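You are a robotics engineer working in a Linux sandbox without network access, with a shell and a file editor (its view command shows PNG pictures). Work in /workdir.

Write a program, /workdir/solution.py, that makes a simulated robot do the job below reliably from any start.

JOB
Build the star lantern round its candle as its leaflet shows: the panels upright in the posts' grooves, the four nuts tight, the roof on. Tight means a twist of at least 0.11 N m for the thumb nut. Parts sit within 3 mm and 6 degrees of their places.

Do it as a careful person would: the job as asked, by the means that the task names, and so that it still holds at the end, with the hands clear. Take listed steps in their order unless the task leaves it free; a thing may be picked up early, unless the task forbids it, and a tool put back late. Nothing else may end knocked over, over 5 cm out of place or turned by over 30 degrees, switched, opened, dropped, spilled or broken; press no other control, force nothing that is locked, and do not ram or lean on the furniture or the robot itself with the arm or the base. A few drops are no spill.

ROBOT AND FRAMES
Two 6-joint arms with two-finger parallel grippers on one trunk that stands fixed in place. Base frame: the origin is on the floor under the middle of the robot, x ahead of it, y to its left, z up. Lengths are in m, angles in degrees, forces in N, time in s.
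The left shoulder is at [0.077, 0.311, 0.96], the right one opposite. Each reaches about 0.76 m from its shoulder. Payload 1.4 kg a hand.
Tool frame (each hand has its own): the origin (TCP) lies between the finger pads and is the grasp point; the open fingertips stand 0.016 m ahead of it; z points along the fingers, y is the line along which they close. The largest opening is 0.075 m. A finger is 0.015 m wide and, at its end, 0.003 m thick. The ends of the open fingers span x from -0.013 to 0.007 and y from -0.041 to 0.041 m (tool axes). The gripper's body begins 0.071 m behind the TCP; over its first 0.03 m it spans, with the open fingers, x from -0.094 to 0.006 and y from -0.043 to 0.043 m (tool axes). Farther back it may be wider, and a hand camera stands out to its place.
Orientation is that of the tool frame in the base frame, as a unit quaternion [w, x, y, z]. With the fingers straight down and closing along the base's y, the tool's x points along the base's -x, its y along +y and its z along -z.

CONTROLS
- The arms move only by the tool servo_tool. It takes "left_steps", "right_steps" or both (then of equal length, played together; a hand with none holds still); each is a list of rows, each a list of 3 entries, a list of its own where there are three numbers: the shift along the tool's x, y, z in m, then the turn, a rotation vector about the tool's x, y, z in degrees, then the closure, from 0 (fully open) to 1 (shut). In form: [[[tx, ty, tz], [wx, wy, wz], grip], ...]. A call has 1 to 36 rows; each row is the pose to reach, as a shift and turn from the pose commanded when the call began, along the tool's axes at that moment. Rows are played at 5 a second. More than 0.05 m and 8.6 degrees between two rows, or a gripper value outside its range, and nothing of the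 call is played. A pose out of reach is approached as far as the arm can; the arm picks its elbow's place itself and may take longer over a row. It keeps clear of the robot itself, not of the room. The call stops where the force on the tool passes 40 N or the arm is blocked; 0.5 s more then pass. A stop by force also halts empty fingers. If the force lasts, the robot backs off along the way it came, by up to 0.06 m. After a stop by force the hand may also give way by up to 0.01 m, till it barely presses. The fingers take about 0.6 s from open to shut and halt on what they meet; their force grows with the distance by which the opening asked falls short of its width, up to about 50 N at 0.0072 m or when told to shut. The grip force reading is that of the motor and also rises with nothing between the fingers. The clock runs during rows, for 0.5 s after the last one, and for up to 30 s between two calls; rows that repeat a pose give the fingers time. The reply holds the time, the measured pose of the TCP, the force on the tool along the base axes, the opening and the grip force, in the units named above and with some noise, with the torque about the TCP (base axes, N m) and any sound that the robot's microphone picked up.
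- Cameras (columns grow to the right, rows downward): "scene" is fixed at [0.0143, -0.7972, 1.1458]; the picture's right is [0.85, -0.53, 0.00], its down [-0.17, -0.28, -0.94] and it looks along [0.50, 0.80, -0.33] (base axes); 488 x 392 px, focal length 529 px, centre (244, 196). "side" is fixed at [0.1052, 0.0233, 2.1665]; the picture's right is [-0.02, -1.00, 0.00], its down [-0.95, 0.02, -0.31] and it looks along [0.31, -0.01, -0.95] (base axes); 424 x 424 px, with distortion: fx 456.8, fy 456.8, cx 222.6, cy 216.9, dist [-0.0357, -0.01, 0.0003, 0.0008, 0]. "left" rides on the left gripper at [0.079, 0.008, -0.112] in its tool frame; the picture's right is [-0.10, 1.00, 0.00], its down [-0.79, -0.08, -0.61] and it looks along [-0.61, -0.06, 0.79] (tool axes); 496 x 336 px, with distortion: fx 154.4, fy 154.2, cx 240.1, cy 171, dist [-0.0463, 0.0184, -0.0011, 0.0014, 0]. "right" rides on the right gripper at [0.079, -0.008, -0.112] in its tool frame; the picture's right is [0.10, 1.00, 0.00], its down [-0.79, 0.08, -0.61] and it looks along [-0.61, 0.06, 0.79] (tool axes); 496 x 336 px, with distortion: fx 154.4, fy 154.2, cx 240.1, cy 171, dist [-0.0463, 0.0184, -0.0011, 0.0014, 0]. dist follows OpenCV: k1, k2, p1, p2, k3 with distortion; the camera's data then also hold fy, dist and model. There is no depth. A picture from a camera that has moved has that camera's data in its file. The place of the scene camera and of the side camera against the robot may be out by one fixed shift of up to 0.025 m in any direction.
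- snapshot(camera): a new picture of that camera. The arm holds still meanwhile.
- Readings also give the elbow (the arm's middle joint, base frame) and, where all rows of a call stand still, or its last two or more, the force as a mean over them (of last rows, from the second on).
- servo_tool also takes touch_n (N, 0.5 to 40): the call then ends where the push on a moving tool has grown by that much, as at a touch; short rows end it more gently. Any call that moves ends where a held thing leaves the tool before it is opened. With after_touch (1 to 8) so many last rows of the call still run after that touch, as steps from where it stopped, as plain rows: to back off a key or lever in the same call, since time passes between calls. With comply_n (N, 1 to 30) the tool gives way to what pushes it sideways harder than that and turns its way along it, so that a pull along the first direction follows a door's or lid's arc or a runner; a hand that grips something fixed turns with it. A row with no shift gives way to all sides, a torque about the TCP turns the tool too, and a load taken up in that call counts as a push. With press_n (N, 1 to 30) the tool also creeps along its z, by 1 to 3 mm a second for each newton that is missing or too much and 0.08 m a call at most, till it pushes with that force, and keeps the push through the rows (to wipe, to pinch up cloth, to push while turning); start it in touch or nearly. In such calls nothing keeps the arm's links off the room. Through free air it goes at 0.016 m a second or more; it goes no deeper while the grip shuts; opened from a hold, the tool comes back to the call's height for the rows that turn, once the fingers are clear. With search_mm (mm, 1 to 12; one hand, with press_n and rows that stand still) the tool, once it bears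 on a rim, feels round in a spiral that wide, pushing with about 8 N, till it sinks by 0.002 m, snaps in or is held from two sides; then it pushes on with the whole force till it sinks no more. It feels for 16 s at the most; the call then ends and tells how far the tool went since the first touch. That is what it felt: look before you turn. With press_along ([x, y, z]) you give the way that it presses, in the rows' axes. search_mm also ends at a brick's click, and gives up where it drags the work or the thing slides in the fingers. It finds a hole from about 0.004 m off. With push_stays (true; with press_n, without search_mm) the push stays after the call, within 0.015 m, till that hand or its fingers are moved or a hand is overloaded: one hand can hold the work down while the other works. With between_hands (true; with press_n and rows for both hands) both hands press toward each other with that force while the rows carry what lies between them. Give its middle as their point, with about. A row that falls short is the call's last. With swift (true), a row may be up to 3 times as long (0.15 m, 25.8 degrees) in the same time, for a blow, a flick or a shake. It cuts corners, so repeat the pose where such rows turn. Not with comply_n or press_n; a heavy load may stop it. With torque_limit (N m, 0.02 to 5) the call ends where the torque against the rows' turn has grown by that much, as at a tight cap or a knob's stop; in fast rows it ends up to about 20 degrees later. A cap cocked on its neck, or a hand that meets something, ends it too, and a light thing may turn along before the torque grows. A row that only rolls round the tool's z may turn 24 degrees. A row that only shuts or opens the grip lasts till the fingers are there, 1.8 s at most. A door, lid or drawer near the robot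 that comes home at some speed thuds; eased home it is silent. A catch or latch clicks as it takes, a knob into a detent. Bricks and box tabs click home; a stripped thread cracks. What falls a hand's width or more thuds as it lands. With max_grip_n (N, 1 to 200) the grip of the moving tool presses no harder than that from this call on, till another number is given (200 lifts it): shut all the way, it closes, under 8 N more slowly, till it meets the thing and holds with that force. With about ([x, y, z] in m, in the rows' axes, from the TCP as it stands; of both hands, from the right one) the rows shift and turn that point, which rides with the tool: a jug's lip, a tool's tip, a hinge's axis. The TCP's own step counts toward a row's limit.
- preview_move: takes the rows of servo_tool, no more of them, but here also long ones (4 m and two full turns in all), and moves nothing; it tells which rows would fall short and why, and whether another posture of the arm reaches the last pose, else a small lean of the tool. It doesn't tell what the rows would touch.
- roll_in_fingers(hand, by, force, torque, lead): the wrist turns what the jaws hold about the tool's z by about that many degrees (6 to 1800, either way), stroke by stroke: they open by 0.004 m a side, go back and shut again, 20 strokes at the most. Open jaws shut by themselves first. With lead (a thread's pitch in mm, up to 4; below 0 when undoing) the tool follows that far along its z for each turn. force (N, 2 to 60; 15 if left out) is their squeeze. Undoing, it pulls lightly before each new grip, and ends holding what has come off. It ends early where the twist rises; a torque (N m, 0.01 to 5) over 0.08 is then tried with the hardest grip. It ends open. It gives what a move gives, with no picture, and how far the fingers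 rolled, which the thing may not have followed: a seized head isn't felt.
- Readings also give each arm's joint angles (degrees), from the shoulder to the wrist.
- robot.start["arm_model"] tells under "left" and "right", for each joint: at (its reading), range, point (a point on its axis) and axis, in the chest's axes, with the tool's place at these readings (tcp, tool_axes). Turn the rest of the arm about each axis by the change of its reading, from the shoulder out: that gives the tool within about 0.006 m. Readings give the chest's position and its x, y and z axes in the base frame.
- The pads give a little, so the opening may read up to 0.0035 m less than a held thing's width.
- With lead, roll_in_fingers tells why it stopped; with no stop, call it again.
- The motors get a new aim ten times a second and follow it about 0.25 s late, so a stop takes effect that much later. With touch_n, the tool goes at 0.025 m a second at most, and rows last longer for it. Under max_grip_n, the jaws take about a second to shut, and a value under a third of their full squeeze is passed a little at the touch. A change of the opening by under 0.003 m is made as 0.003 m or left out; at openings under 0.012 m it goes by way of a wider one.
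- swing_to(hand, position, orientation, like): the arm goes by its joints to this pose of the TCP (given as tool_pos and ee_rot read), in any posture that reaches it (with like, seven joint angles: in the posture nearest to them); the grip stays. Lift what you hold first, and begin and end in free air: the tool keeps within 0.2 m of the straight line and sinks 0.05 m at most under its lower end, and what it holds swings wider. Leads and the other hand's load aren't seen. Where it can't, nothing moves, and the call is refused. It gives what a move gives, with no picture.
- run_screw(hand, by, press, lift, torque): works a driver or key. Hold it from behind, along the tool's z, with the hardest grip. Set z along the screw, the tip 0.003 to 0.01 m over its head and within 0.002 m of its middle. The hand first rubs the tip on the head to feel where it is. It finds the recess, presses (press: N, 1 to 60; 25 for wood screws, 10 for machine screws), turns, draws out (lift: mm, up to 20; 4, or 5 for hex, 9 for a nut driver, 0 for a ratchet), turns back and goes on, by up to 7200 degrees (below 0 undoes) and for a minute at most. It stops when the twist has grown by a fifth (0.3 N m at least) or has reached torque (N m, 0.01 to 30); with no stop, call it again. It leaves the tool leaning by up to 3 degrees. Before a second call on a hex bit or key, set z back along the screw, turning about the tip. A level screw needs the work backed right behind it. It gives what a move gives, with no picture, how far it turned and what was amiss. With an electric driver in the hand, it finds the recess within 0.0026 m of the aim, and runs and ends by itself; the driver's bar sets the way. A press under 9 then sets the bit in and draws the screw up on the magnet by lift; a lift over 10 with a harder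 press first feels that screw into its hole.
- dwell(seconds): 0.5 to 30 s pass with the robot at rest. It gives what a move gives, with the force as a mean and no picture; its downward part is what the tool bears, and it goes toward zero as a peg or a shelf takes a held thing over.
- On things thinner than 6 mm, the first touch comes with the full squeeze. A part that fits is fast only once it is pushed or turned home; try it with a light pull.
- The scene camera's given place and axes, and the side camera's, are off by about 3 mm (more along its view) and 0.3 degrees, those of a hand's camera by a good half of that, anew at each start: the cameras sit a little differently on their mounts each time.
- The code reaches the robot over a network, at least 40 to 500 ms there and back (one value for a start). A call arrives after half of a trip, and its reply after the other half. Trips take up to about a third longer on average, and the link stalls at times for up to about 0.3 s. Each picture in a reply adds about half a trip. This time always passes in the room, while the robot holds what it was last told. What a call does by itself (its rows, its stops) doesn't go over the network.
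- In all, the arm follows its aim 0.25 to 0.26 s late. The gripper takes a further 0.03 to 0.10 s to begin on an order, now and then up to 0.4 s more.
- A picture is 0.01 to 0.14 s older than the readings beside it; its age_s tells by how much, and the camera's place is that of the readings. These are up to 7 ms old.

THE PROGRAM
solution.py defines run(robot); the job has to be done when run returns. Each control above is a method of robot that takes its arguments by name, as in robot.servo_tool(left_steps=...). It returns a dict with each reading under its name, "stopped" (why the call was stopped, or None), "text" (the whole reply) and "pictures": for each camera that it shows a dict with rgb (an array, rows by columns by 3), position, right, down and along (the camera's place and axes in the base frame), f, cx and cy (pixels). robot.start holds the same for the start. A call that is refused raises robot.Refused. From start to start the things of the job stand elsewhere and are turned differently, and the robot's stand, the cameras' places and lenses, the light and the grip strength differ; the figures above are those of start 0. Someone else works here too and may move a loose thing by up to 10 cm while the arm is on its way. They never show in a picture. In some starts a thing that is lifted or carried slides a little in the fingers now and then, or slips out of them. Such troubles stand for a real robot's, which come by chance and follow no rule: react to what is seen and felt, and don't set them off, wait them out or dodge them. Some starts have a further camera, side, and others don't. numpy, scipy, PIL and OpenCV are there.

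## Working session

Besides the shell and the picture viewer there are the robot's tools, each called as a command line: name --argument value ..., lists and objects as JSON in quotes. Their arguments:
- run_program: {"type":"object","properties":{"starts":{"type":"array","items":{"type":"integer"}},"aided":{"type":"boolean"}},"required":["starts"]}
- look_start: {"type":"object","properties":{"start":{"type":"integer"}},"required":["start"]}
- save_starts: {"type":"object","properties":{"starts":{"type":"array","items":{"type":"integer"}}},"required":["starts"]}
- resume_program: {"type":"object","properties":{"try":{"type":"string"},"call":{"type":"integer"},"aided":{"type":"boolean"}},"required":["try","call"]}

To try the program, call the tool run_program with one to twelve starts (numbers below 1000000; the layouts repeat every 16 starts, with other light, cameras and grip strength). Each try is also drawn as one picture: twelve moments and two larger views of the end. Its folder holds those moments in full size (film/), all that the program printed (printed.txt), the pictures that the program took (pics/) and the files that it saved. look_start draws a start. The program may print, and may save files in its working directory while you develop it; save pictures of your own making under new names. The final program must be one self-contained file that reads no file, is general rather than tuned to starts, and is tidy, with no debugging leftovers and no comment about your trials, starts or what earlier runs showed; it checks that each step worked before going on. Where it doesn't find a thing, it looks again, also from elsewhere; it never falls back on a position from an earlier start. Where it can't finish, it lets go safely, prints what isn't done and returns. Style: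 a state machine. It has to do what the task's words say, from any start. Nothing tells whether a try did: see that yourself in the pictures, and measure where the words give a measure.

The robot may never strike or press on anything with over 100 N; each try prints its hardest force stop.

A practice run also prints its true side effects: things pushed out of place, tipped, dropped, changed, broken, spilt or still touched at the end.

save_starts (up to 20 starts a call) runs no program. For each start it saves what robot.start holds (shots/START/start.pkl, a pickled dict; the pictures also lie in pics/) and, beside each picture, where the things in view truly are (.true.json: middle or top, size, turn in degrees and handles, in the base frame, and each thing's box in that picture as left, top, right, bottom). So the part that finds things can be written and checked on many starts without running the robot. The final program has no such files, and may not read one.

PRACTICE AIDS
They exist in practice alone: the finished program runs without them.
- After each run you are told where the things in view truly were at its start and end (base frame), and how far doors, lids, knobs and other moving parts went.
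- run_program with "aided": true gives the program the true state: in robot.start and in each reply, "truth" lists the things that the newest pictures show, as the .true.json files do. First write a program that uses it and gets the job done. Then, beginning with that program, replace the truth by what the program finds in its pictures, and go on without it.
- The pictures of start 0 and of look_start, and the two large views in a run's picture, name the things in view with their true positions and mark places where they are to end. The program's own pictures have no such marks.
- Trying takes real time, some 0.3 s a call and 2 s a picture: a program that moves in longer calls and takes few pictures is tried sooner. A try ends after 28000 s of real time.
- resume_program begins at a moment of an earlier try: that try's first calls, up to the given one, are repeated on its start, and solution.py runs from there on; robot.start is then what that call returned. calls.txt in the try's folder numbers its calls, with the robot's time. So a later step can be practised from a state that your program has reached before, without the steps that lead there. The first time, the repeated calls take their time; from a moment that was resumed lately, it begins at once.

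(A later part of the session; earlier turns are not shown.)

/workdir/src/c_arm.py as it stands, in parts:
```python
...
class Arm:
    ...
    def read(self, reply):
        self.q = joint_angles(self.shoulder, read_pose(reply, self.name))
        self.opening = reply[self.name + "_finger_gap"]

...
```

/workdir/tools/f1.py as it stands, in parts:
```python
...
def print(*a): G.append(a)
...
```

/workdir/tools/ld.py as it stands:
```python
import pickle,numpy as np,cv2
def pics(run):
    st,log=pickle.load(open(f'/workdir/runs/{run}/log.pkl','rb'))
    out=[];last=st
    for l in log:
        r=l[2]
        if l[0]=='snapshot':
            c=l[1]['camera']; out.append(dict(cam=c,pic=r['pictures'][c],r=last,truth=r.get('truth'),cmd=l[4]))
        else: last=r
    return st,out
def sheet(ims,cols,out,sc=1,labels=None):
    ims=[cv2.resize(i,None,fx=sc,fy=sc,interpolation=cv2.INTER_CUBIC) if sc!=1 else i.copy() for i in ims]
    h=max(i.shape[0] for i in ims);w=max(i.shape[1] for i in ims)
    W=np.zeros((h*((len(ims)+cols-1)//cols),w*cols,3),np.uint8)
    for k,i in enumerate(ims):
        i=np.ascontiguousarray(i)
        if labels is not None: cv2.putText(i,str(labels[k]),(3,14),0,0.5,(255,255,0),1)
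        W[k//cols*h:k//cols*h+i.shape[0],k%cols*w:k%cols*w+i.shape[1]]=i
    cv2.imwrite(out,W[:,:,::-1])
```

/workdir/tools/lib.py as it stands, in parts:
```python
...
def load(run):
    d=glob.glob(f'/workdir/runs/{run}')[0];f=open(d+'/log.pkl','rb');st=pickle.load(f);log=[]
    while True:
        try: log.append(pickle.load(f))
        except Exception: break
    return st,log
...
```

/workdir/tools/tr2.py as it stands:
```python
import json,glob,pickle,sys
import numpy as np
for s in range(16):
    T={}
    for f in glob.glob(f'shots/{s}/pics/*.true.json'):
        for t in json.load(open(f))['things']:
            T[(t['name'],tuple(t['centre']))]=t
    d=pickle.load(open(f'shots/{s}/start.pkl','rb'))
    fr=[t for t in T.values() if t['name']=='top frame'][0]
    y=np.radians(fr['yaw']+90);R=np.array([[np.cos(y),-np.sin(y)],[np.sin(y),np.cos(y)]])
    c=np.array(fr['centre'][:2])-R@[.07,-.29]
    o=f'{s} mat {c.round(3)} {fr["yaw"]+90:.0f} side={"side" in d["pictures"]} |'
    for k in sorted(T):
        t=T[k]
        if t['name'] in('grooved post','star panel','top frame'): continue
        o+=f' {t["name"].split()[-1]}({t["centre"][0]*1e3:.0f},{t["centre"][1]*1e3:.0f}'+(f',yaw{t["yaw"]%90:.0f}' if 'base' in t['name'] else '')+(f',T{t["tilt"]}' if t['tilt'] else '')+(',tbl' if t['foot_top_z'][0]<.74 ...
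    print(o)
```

```bash
cd /workdir; cat tools/d1.py tools/d2.py tools/p1.py tools/f1.py tools/dry.py; python - <<'E'
exec(open('/workdir/tools/lib.py').read())
st,log=load('013_start25')
n=0
for name,k,r in log:
    if name=='servo_tool':
        n+=1
        if n in(3,9): print(list(r.keys()));print(r['text'])
E
```

```text
exec(open('/workdir/tools/lib.py').read())
job,state=restore(f'/workdir/runs/{sys.argv[1]}/s{int(sys.argv[2]):04d}.pkl')
world,rig,move=job.world,job.rig,job.move;self=job
arm,thing,other=move.arm,move.thing,world.other(move.arm)
entry=SEATING[thing.kind][1]
foot = thing.shape.tips[thing.shape.tips[:, 2] < MM]
points = apply(shifted(move.goal.T, UP * (entry + 4 * MM)), foot[::max(len(foot) // 6, 1)])
busy = [body for high in (entry + 4 * MM, 0, move.rise) for body in arm.bodies(rig.posture(arm, self.holding(high)))]
print(points,np.degrees(arm.q))
_is=in_sight;cnt=[]
def in_sight(*a):
    r=_is(*a);cnt.append(r.mean());return r
t0=time.time()
for q in itertools.islice(viewpoints(world,other,points,[(self.holding(entry) @ arm.eye())[:3, 3]],busy,.14),5):
    print(np.degrees(q),norm((other.tool(q)@other.eye())[:3,3]-points.mean(0)),Space(world,other).route(other.q,q) is not None)
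print(len(cnt),np.histogram(cnt,5,(0,1))[0],time.time()-t0)
exec(open('/workdir/tools/lib.py').read())
if os.environ.get('X'): exec(os.environ['X'])
for run in sys.argv[1:]:
    st,log=load(run);cps=sorted(int(f[-8:-4]) for f in glob.glob(f'/workdir/runs/{run}/s0*.pkl'))
    old=restore(f'/workdir/runs/{run}/s{cps[0]:04d}.pkl')[0].world
    w=World(st);V=[w.view(st['pictures'][a.name],a) for a in w.arms]
    for name,k,r in log[:cps[0]]:
        if name=='snapshot': V.append(w.view(r['pictures'][k['camera']],w.arms[HANDS.index(k['camera'])]))
        else: [x.read(r) for x in w.arms]
    w.put(w.mat,old.mat.T,MAT_DOUBT);w.fit_mounts(V);w.calibrate([V],40);w.calibrate([[v] for v in V],4)
    for t,o in zip(w.things[1:],old.things[1:]):
        if o.known: w.put(t,w.mat.T@o.local,FLAT/2 if tilt_of(o.local)<.003 else ANYHOW/2)
    w.calibrate([[v] for v in V],4)
    print([np.degrees(a.errors[:10]).round(2) for a in w.arms],[(a.errors[10:13]*1e3).round(1) for a in w.arms],[(a.errors[16:21]*1e3).round(1) for a in w.arms])
    PLAY_SPREAD0=PLAY_SPREAD;PLAY_SPREAD=np.array([.2,.1,.1,.12,.15,.15])*DEG
    for a,b in zip(cps,cps[1:]):
        job,state=restore(f'/workdir/runs/{run}/s{a:04d}.pkl')
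        if state not in('choose','take'): continue
        for t,o in zip(w.things[1:],job.world.things[1:]):
            if o.known and norm(t.local[:3,3]-(inv(job.world.mat.T)@o.T)[:3,3])>.01: w.put(t,w.mat.T@inv(job.world.mat.T)@o.T,spread(1,1,.3,.2))
        for n in range(a,b):
            name,k,r=log[n]
            if 'max_grip_n' in k: break
            if name!='snapshot':
                for x in w.arms:
                    x.read(r)
                    if x.name+'_steps' in k: w.moved(x)
                continue
            arm=w.arms[HANDS.index(k['camera'])];v=w.view(r['pictures'][arm.name],arm);T0=v.T.copy();P=w.P.copy();M0=w.mat.T
            w.observe([v])
            sup=np.concatenate([Outline(v,t.shape,t.T,v.screens+w.screens(t),1.5).support() for t in w.parts()])
            print(n+1,arm.name[0],'q',np.degrees(arm.q).round(0),'play',np.degrees(arm.errors[PLAY]).round(2),'cam',(offset(inv(M0)@T0,inv(w.mat.T)@v.T)*([1e3]*3+[57.3]*3)).round(1),'sup %.2f'%sup.mean())
    print([np.degrees(a.errors[:10]).round(2) for a in w.arms],[(a.errors[10:13]*1e3).round(1) for a in w.arms],[(a.errors[16:21]*1e3).round(1) for a in w.arms])
    PLAY_SPREAD=PLAY_SPREAD0
exec(open('/workdir/tools/lib.py').read())
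def world_of(s):
    st=pickle.load(open(f'/workdir/shots/{s}/start.pkl','rb'));T={}
    for f in glob.glob(f'/workdir/shots/{s}/pics/*.true.json'):
        for t in json.load(open(f))['things']: T[(t['name'],tuple(t['centre']))]=t
    tr=list(T.values());w=World(st);w.put(w.mat,truth_mat(tr),spread(1,1))
    for t in tr:
        k=KIND[t['name']];th=[x for x in w.things if x.kind==k and not x.known][0];c=apply(inv(w.mat.T),t['centre']);R=rot_z(t['yaw']*DEG-yaw_of(w.mat.T))
        if t['tilt']>80: R=R@rot_x(np.pi/2)
        elif t['tilt']>5: R=rot_exp(np.array([0,-1.,0] if abs(c[0])>.17 else [-np.sign(c[1]),0,0])*t['tilt']*DEG)@R
        w.put(th,w.mat.T@dropped(k,R,c),spread(1,1))
    for a in w.arms: a.q=PARKED.copy();a.errors[:]=0
    return w
def do(w,c,m):
    t=m.thing;a=m.arm;P=t.T@m.taken;Q=m.goal.T@m.held
    o=f'{t.kind[:4]}{"" if m.goal.seat is None else m.goal.seat}{a.name[0].upper()}{c:.0f}({np.degrees(np.arccos(-P[2,2])):.0f}/{np.degrees(np.arccos(-Q[2,2])):.0f})'
    sl=np.degrees(norm(offset(m.taken,m.held)[3:]))
    if sl>1: o+=f's{sl:.0f}'
    if m.width>.07: o+='EDGE'
    t.carrier,t.local,t.seat=m.goal.carrier,m.goal.local,m.goal.seat
    return o
def relay(w,t,site):
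    for R,_ in RESTS[t.kind]:
        c,m=plan_move(w,t,rests(w,t,R,site))
        if m: return '~'+do(w,c,m)
    return 'NORELAY-'+t.kind
if __name__=='__main__':
  for s in map(int,sys.argv[1:]):
    w=world_of(s);t0=time.time();g,bl=work_spots(w)[0];o=[f'{s}: spot {g.T[:2,3].round(3)} {np.degrees(yaw_of(g.T)):.0f} c{g.cost:.1f}']
    for t in bl: o.append(relay(w,t,g.local))
    c,m=plan_move(w,w.base,[Goal(w.mat,g.local@pose(R=rot_z(k*np.pi/2))) for k in range(4)]);o.append(do(w,c,m) if m else 'NOBASE')
    for k in ['cup','candle']+['post']*4+['panel']*4+['frame']+['nut']*len(w.parts('nut'))+['roof']:
        for att in range(3):
            L=sorted([t for t in w.parts(k) if t.seat is None],key=lambda t:norm(t.middle-w.arms[0].shoulder[:3,3]));t=L[0]
            c,m=plan_move(w,t,seats(w,k))
            if m: o.append(do(w,c,m));break
            o.append(relay(w,t,w.base.local))
        else: o.append('FAIL');break
    print(*o,f't={time.time()-t0:.0f}',flush=True)
exec(open('/workdir/tools/lib.py').read())
import builtins
G=[]
def print(*a): G.append(a)
for run in sys.argv[1:]:
    tr,w,V=pickle.load(open(f'/tmp/boot_{run}.pkl','rb'));t0=time.time();G.clear()
    F=Finder(w,V[2:])
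    for k in ('panel','roof','base','frame','post','candle','cup','nut'): F.find(k,(-.212,-.56),(.18,.56))
    t1=time.time();w.calibrate(V,.1,False)
    tm=truth_mat(tr);o=f'{run} t {t1-t0:.0f} {time.time()-t1:.0f} missing {[t.kind for t in w.things if not t.known]}'
    for t in tr:
        k=KIND[t['name']];c=apply(inv(tm),t['centre']);P=w.parts(k)
        if not P: continue
        p=min(P,key=lambda p:norm(apply(p.local,p.shape.centre)-c));e=(apply(p.local,p.shape.centre)-c)*1e3
        dy=np.degrees(wrap(yaw_of(p.local)+yaw_of(tm)-t['yaw']*DEG,{'post':360,'panel':180}.get(k,90)*DEG)) if k not in('nut','cup','candle') else 0
        dt=np.degrees(tilt_of(p.T))-t['tilt']
        if norm(e[:2])>2 or abs(dy)>3 or abs(dt)>4: o+=f'\n    {k} {e.round(1)} yaw {dy:.0f} tilt {dt:.0f} (true {t["tilt"]})'
    builtins.print(o,'\n   ',*[f'{g[1][:3]}:{g[5]:.2f}/{g[6]:.2f}'[:-1].replace('0.','') for g in G])
    if len(sys.argv)==2:
        for g in G: builtins.print(*g)
    pickle.dump((tr,w,V),open(f'/tmp/found_{run}.pkl','wb'))
    if len(sys.argv)==2: sheet([draw(w,V[i]) for i in (2,7,13,15)],2,'view/a.png')
import pickle,os,sys,numpy as np
os.makedirs('/tmp/dry',exist_ok=True);os.chdir('/tmp/dry')
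import json,glob
g={};exec(open('/workdir/solution.py').read(),g)
class R:
    Refused=Exception
    def servo_tool(s,**k):
        for n,rows in k.items():
            a=np.array([r[0]+r[1] for r in [[[0]*3,[0]*3]]+rows]);assert np.linalg.norm(np.diff(a[:,:3],axis=0),axis=1).max()<.05
        return s.start
    def snapshot(s,**k): return {}
for s in (0,8,11):
    r=R();r.start=pickle.load(open(f'/workdir/shots/{s}/start.pkl','rb'));r.start['truth']=json.load(open(f'/workdir/shots/{s}/pics/000_side.true.json'))['things']
    g['run'](r)
print(open('out.txt').read())
['stopped', 'text', 't', 'left_tool_pos', 'left_ee_rot', 'left_contact_force', 'left_moment', 'left_finger_gap', 'left_grip_force', 'left_joint angles', 'left_elbow', 'right_tool_pos', 'right_ee_rot', 'right_contact_force', 'right_moment', 'right_finger_gap', 'right_grip_force', 'right_joint angles', 'right_elbow', "right joints allow a turn about the tool's z of", 'chest position', 'chest axes', 'pictures']
t: 924.0
left_tool_pos: [0.3696, 0.0949, 0.9579]
left_ee_rot: [-0.005, 0.733, 0.68, 0.013]
left_contact_force: [-2.2, 1.3, -1.0]
left_moment: [0.01, 0.02, 0.04]
left_finger_gap: 0.0033
left_grip_force: 23.4
left_joint angles: [39.8, 28.1, 0.0, 74.8, 77.5, 91.6, -54.6]
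left_elbow: [0.1711, 0.208, 1.1928]
right_tool_pos: [0.4, -0.0224, 0.7925]
right_ee_rot: [-0.073, 0.201, 0.91, 0.355]
right_contact_force: [3.3, -0.1, -1.0]
right_moment: [-0.04, 0.02, 0.04]
right_finger_gap: 0.0136
right_grip_force: 0.1
right_joint angles: [21.8, 44.0, 0.0, 104.4, 12.1, 51.4, 53.6]
right_elbow: [0.2488, -0.2239, 1.1499]
right joints allow a turn about the tool's z of: [60.0, -180.0]
chest position: [-0.0002, 0.0, 0.9602]
chest axes: [[1.0, 0.0, 0.0], [0.0, 1.0, 0.0], [0.0, 0.0, 1.0]]
['stopped', 'text', 't', 'left_tool_pos', 'left_ee_rot', 'left_contact_force', 'left_moment', 'left_finger_gap', 'left_grip_force', 'left_joint angles', 'left_elbow', 'right_tool_pos', 'right_ee_rot', 'right_contact_force', 'right_moment', 'right_finger_gap', 'right_grip_force', 'right_joint angles', 'right_elbow', "left joints allow a turn about the tool's z of", 'chest position', 'chest axes', 'pictures']
t: 948.3
left_tool_pos: [0.3708, 0.0945, 0.8507]
left_ee_rot: [-0.003, 0.733, 0.681, 0.014]
left_contact_force: [-2.3, 1.3, 2.1]
left_moment: [-0.09, -0.01, 0.01]
left_finger_gap: 0.0033
left_grip_force: 24.1
left_joint angles: [39.7, 32.6, 0.0, 92.8, 54.8, 91.6, -54.5]
left_elbow: [0.1851, 0.1959, 1.1829]
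right_tool_pos: [0.399, -0.0225, 0.7913]
right_ee_rot: [-0.074, 0.202, 0.91, 0.355]
right_contact_force: [0.1, -0.4, -0.3]
right_moment: [-0.04, -0.02, 0.01]
right_finger_gap: 0.0136
right_grip_force: 0.0
right_joint angles: [21.8, 44.1, 0.0, 104.5, 12.1, 51.4, 53.6]
right_elbow: [0.2488, -0.2239, 1.1499]
left joints allow a turn about the tool's z of: [60.0, -180.0]
chest position: [-0.0002, 0.0, 0.9602]
chest axes: [[1.0, 0.0, 0.0], [0.0, 1.0, 0.0], [0.0, 0.0, 1.0]]
```

```bash
cd /workdir; grep -n "swing_to" -B2 -A2 exp/e*.py exp/base0.py | cut -c1-220 | head -40; python - <<'E'
exec(open('/workdir/tools/lib.py').read())
import collections
for run in ['004_start2','005_start18','007_start19','008_start19','009_start19','010_start16','011_start16','011_start25','012_start25','013_start25']:
    try: st,log=load(run)
    except Exception as e: print(run,e);continue
    print(run,collections.Counter((n,r['stopped']) for n,k,r in log if n!='snapshot'),{k for n,_,r in log for k in r}-set(st))
st,log=load('011_start25')
for i,(n,k,r) in enumerate(log[44:60],45):
    if n=='servo_tool': print(i,r['right_contact_force'],r['right_moment'],r['right_finger_gap'],r['right_grip_force'])
E
cat runs/013_start25/printed.txt | tail -30; python tools/tr2.py | cut -c1-200
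```

```text
exp/e3.py-11-    try:
exp/e3.py-12-        h='right'; p=np.array([.42,-.15,.9]);R=orient(22,10)
exp/e3.py:13:        r=g.call('swing_to',hand=h,position=p.tolist(),orientation=quat(R)); g.cmd[h]=(p,R); print(r['text']); rep('swing')
exp/e3.py-14-        for k in range(3): g.call('dwell',seconds=.5); rep('dwell')
exp/e3.py-15-        for hold in (0,4):
--
exp/e3.py-17-            p=p+np.array(d)*1e-3; g.move(h,p,R,hold=hold,quiet=True); rep('step%d %s'%(hold,d))
exp/e3.py-18-            if hold==0: g.call('dwell',seconds=.5); rep('      dwell')
exp/e3.py:19:        r=g.call('swing_to',hand=h,position=p.tolist(),orientation=quat(R)); rep('swing0')
exp/e3.py-20-        rng=np.random.default_rng(0)
exp/e3.py-21-        def rows(qs):
0 mat [ 0.535 -0.03 ] 0 side=True | candle(412,316) cup(430,-51) base(569,-149,yaw59) roof(430,-422,T14,tbl) nut(440,-296) nut(459,73) nut(460,-118)
1 mat [0.538 0.133] 2 side=True | candle(353,424) cup(430,345) base(569,148,yaw73) roof(419,-206) nut(372,289) nut(429,239) nut(509,46)
2 mat [0.485 0.02 ] 0 side=True | candle(615,444,T90,tbl) cup(326,250) base(505,20,yaw0) roof(424,-239) nut(325,122) nut(438,-310) nut(460,-75)
3 mat [ 0.488 -0.013] 1 side=True | candle(393,315) cup(299,91,T24,tbl) base(522,17,yaw73) roof(329,-203) nut(335,-317) nut(468,-215) nut(471,-131)
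4 mat [0.531 0.123] 0 side=True | candle(363,113) cup(450,-70) base(475,140,yaw61) roof(411,-238) nut(414,-143) nut(525,7) nut(564,20)
5 mat [0.535 0.12 ] 0 side=True | candle(401,133) cup(365,50) base(526,139,yaw38) roof(381,-195) nut(343,143,T35,tbl) nut(463,319) nut(505,-122)
6 mat [0.535 0.02 ] 0 side=True | candle(394,119) cup(390,339) base(580,39,yaw11) roof(451,-232) nut(338,-105,tbl) nut(431,-336) nut(435,-58)
7 mat [0.488 0.055] -1 side=True | candle(379,152) cup(412,388) base(529,13,yaw64) roof(350,-256) nut(347,-58) nut(363,43) nut(463,-266)
8 mat [ 0.477 -0.132] 0 side=True | candle(299,-203) cup(411,253,T27,tbl) base(517,-112,yaw56) roof(310,-468) nut(314,-311) nut(330,-76) nut(386,-347)
9 mat [ 0.529 -0.036] -1 side=True | candle(438,251) cup(385,-20) base(498,-19,yaw5) roof(538,-200) nut(386,-326) nut(453,-156) nut(553,91)
10 mat [0.53 0.06] 1 side=True | candle(460,170) cup(377,124) base(527,39,yaw68) roof(433,-194) nut(368,-114) nut(521,-72) nut(551,-315)
11 mat [0.385 0.17 ] 0 side=True | candle(254,115) cup(307,-1) base(422,205,yaw86) roof(339,-186) nut(186,-110,tbl) nut(274,-102) nut(384,57)
12 mat [ 0.48  -0.087] 1 side=True | candle(304,129) cup(305,-152) base(524,-116,yaw10) roof(447,-413) nut(345,-350) nut(372,-255) nut(385,-130)
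13 mat [ 0.485 -0.08 ] 0 side=True | candle(326,243) cup(392,-94) base(509,-164,yaw84) roof(338,-373) nut(328,99) nut(452,-6) nut(482,-473,tbl)
14 mat [ 0.527 -0.054] 0 side=True | candle(462,83) cup(406,6) base(561,-124,yaw65) roof(362,-362) nut(366,-139) nut(458,-296) nut(472,-334)
15 mat [ 0.542 -0.037] 1 side=True | candle(523,196) cup(426,256) base(503,-72,yaw88) roof(381,-336) nut(403,-438,T90,tbl) nut(455,44) nut(503,-197)Traceback (most recent call last):
  File "<stdin>", line 6, in <module>
TypeError: unhashable type: 'dict'
```

```bash
cd /workdir; python - <<'E'
exec(open('/workdir/tools/lib.py').read())
import collections
for run in ['007_start19','008_start19','009_start19','010_start16','011_start16','011_start25','012_start25','013_start25']:
    try: st,log=load(run)
    except Exception as e: print(run,e);continue
    print(run,collections.Counter((n,str(r['stopped'])) for n,k,r in log if n!='snapshot'),{k for n,_,r in log for k in r}-set(st))
st,log=load('011_start25')
for i,(n,k,r) in enumerate(log[44:60],45):
    if n=='servo_tool': print(i,r['right_contact_force'],r['right_moment'],r['right_finger_gap'],r['right_grip_force'])
E
grep -n -i "stop\|reach" runs/00[345]*/printed.txt runs/00[345]*/out.txt 2>/dev/null | cut -c1-260 | head -12; sed -n 1,12p runs/005_start18/printed.txt | cut -c1-200
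```

```text
007_start19 Counter({('servo_tool', 'None'): 19}) {"left joints allow a turn about the tool's z of", "right joints allow a turn about the tool's z of", 'taken'}
008_start19 Counter({('servo_tool', 'None'): 68}) {"left joints allow a turn about the tool's z of", "right joints allow a turn about the tool's z of", 'taken'}
009_start19 Counter({('servo_tool', 'None'): 74}) {'taken'}
010_start16 Counter({('servo_tool', 'None'): 59}) {'right_mean force', 'taken', 'left_mean force', "right joints allow a turn about the tool's z of", "left joints allow a turn about the tool's z of"}
011_start16 Counter({('servo_tool', 'None'): 50}) {'right_mean force', 'taken', 'left_mean force', "right joints allow a turn about the tool's z of", "left joints allow a turn about the tool's z of"}
011_start25 Counter({('servo_tool', 'None'): 96}) {'right_mean force', 'taken', 'left_mean force', "right joints allow a turn about the tool's z of", "left joints allow a turn about the tool's z of"}
012_start25 Counter({('servo_tool', 'None'): 114}) {'right_mean force', 'left_mean force', "right joints allow a turn about the tool's z of", 'taken'}
013_start25 Counter({('servo_tool', 'None'): 92}) {'right_mean force', 'left_mean force', "right joints allow a turn about the tool's z of", "left joints allow a turn about the tool's z of"}
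45 [-0.5, -1.1, 0.5] [0.01, 0.01, -0.02] 0.0158 0.0
47 [-0.3, -0.3, 0.3] [0.06, 0.04, -0.02] 0.0037 56.2
48 [-2.5, -1.8, -1.9] [-0.07, 0.08, 0.0] 0.0037 56.0
49 [2.0, 1.1, -1.9] [-0.1, 0.05, 0.03] 0.0037 56.2
50 [0.6, 0.1, -1.9] [-0.11, 0.05, 0.0] 0.0037 56.4
51 [-0.7, 0.4, -2.4] [-0.06, 0.07, -0.02] 0.0037 56.0
53 [-2.1, -1.9, -1.2] [-0.15, 0.14, 0.03] 0.0037 55.9
55 [-2.2, -2.0, -2.0] [-0.06, 0.08, 0.01] 0.0037 56.0
56 [-2.7, -4.0, -1.3] [-0.03, 0.01, -0.01] 0.0037 55.8
57 [0.3, 0.6, 0.3] [0.02, -0.03, -0.02] 0.0136 0.2
58 [-0.3, -0.6, -1.3] [0.02, 0.01, 0.01] 0.0136 0.0
runs/003_start2/printed.txt:24:{'stopped': None, 't': 2.3, 'left_tool_pos': [0.242, 0.4882, 0.9699], 'left_ee_rot': [-0.003, -0.002, 1.0, 0.007], 'left_contact_force': [0.0, -0.1, 0.2], 'left_moment': [-0.01, 0.0, 0.01], 'left_finger_gap': 0.0749, 'left_grip_f
runs/003_start2/printed.txt:26:['stopped', 'text', 'taken', 'truth', 'pictures']
runs/005_start18/out.txt:90:stopped in row 5 (right hand): the force on the tool changed by as much as was asked; the commanded pose now lies on the row's line, as far along as the tool got
```

```bash
cd /workdir; grep -n "swing" -A3 runs/005_start18/out.txt | cut -c1-200 | head -20; sed -n 84,96p runs/005_start18/out.txt | cut -c1-250; sed -n 1,3p runs/005_start18/out.txt | cut -c1-300; python - <<'E'
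exec(open('/workdir/tools/lib.py').read())
import collections
for d in ['003_start2','004_start2','005_start18']:
    try:
        o=pickle.load(open(f'/workdir/runs/{d}/log.pkl','rb'))
        print(type(o),len(o))
        for e in o:
            for x in (e if isinstance(e,(tuple,list)) else [e]):
                if isinstance(x,dict) and (x.get('stopped') or any('reach' in k for k in x)): print({k:v for k,v in x.items() if k=='stopped' or 'reach' in k or 'stop' in k})
    except Exception as e: print(d,e)
st,log=load('013_start25');print([r['taken'] for n,k,r in log if 'taken' in r][:2])
E
```

```text
20:swing t 1.1 err [-0.4  1.4  3. ] dq [ 0.1  -0.41 -0.09  0.16 -0.17  0.35] [-3.9, -1.0, 0.6] None
21-dwell t 2.3 err [-0.1  0.3  2.8] dq [-0.02 -0.3  -0.2   0.3  -0.1   0.22] [-1.2, -0.3, 0.7] None
22-dwell t 3.5 err [-0.1  0.3  2.7] dq [-0.02 -0.3  -0.18  0.28 -0.1   0.22] [-1.0, -0.4, 0.1] None
23-dwell t 4.7 err [-0.1  0.3  2.7] dq [-0.02 -0.3  -0.18  0.28 -0.1   0.22] [-0.4, 0.1, 1.1] None
--
48:swing0 t 36.8 err [-0.5 -0.2 -2. ] dq [-0.02  0.47 -0.23  0.29 -0.03  0.1 ] [1.4, 1.0, 1.0] None
49-dither t 39.4 err [-0.2 -0.4 -0.7] dq [-0.08  0.12 -0.02  0.07 -0.09 -0.06] [-1.6, 0.0, -1.1] None
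50-dither t 41.9 err [-0.2  0.2 -1.4] dq [ 0.02  0.1   0.18 -0.22 -0.05  0.03] [0.3, 0.1, 0.0] None
51-dither t 44.5 err [ 0.4 -0.2  0.8] dq [-0.02  0.01 -0.2   0.15  0.09  0.1 ] [-0.6, -0.3, 0.3] None
right_grip_force: 41.5
right_joint angles: [27.7, 39.2, 0.0, 102.4, 28.7, 89.9, -0.1]
right_elbow: [0.2249, -0.213, 1.1649]
right joints allow a turn about the tool's z of: [120.0, -120.0]
chest position: [0.0002, -0.0001, 0.9601]
chest axes: [[1.0, 0.0, 0.0], [0.0, 1.0, 0.0], [0.0, 0.0, 1.0]]
stopped in row 5 (right hand): the force on the tool changed by as much as was asked; the commanded pose now lies on the row's line, as far along as the tool got
[ 0.3994 -0.1212  0.7658]
dwell t 94.8 err [ 0.1 -0.2  0.1] dq [-0.03 -0.01 -0.    0.02 -0.01 -0.03] [2.4, 1.4, -1.0] None
up t 95.8 err [ 0.3 -1.4  0.3] dq [-0.22  0.03 -0.14  0.28 -0.06 -0.09] [1.0, -0.6, -1.1] None
left to [0.33 0.11 0.93] err mm [-0.8  3.  -1.2] dq [-0.31 -0.03  0.13  0.42  0.21 -0.12] None [2.2, -1.3, 1.5] 0.075 []
right to [ 0.358  -0.0319  0.93  ] err mm [-2.1  1.2 -0.1] dq [ 0.29  0.25 -0.3   0.35  0.   -0.51] None [1.6, 1.2, 0.0] 0.0743 []
right to [ 0.3419 -0.048   0.93  ] err mm [-0.4  0.6  1.3] dq [ 0.09 -0.05 -0.1   0.05  0.   -0.01] None [0.6, 1.2, 0.7] 0.0743 []
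t: 1.1
left_tool_pos: [0.2436, 0.4896, 0.9705]
left_ee_rot: [0.0, -0.001, 1.0, 0.007]
<class 'tuple'> 2
<class 'tuple'> 2
<class 'tuple'> 2
['', '']
```

```bash
cd /workdir; python - <<'E'
import pickle,glob
seen=set()
def walk(x):
    if isinstance(x,dict):
        if x.get('stopped') or any('reach' in str(k) for k in x):
            s=str({k:v for k,v in x.items() if k=='stopped' or 'reach' in k or 'stop' in k})
            if s[:60] not in seen: seen.add(s[:60]);print(s[:600])
    elif isinstance(x,(list,tuple)):
        for y in x: walk(y)
for f in sorted(glob.glob('runs/*/log.pkl')):
    if f[5:8]>'006': break
    h=open(f,'rb')
    while True:
        try: walk(pickle.load(h))
        except Exception: break
E
cat tools/b1.py | head -20; ls /tmp/*.pkl 2>/dev/null | head -30; du -sh runs; df -h /workdir | tail -1
```

```text
{'stopped': None, 'right hand out of reach, approached as far as the arm can': "row 4 (row 4: the arm can't take that pose from this posture; short by 0.003 m and 8.0 degrees)"}
{'stopped': "stopped in row 5 (right hand): the force on the tool changed by as much as was asked; the commanded pose now lies on the row's line, as far along as the tool got", 'stopped in row 5 (right hand)': "the force on the tool changed by as much as was asked; the commanded pose now lies on the row's line, as far along as the tool got"}
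exec(open('/workdir/tools/lib.py').read())
def boot(run):
    st,log=load(run);w=World(st)
    V=[w.view(st['pictures'][a.name],a) for a in w.arms]
    T=find_mat(V+[View(p) for n,p in st['pictures'].items() if n not in HANDS])
    tm=truth_mat(st['truth']);print(run,'mat0',(offset(tm,T)*[1e3,1e3,1e3,57,57,57]).round(1))
    w.put(w.mat,T,spread(15,2,5,0.001))
    for n,k,r in log:
        if n=='snapshot':
            if k['camera'] in HANDS:
                a=w.arms[HANDS.index(k['camera'])];w.moved(a);V.append(w.view(r['pictures'][a.name],a))
        else:
            for a in w.arms: a.read(r)
    def sup(): print(' sup',*[round(o.support().sum()/max(len(o),1)*10) for v in V for o in [Outline(v,w.mat.shape,w.mat.T,v.screens+w.screens(w.mat),1.5)]],(offset(tm,w.mat.T)*[1e3,1e3,1e3,57,57,57]).round(1))
    for d,tog in ((1,1),(.3,1),(.1,0)):
        w.loosen(w.mat,spread(5,.5,3,.001)*d);w.calibrate(V,d,tog);sup()
    return st,w,V
if __name__=='__main__':
  for run in sys.argv[1:]:
    t0=time.time();st,w,V=boot(run);print(' t',time.time()-t0)
/tmp/boot_006_start16.pkl
/tmp/boot_006_start17.pkl
/tmp/boot_006_start19.pkl
/tmp/boot_006_start20.pkl
/tmp/boot_006_start21.pkl
/tmp/boot_006_start22.pkl
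/tmp/boot_006_start23.pkl
/tmp/boot_006_start24.pkl
/tmp/boot_006_start25.pkl
/tmp/boot_006_start26.pkl
/tmp/boot_006_start27.pkl
/tmp/boot_006_start34.pkl
/tmp/col.pkl
/tmp/found_006_start16.pkl
/tmp/found_006_start17.pkl
/tmp/found_006_start19.pkl
/tmp/found_006_start20.pkl
/tmp/found_006_start21.pkl
/tmp/found_006_start22.pkl
/tmp/found_006_start23.pkl
/tmp/found_006_start24.pkl
/tmp/found_006_start25.pkl
/tmp/found_006_start26.pkl
/tmp/found_006_start27.pkl
/tmp/found_006_start34.pkl
/tmp/x.pkl
937M	runs
/dev/vda        252G  5.9G   76G   8% /
```

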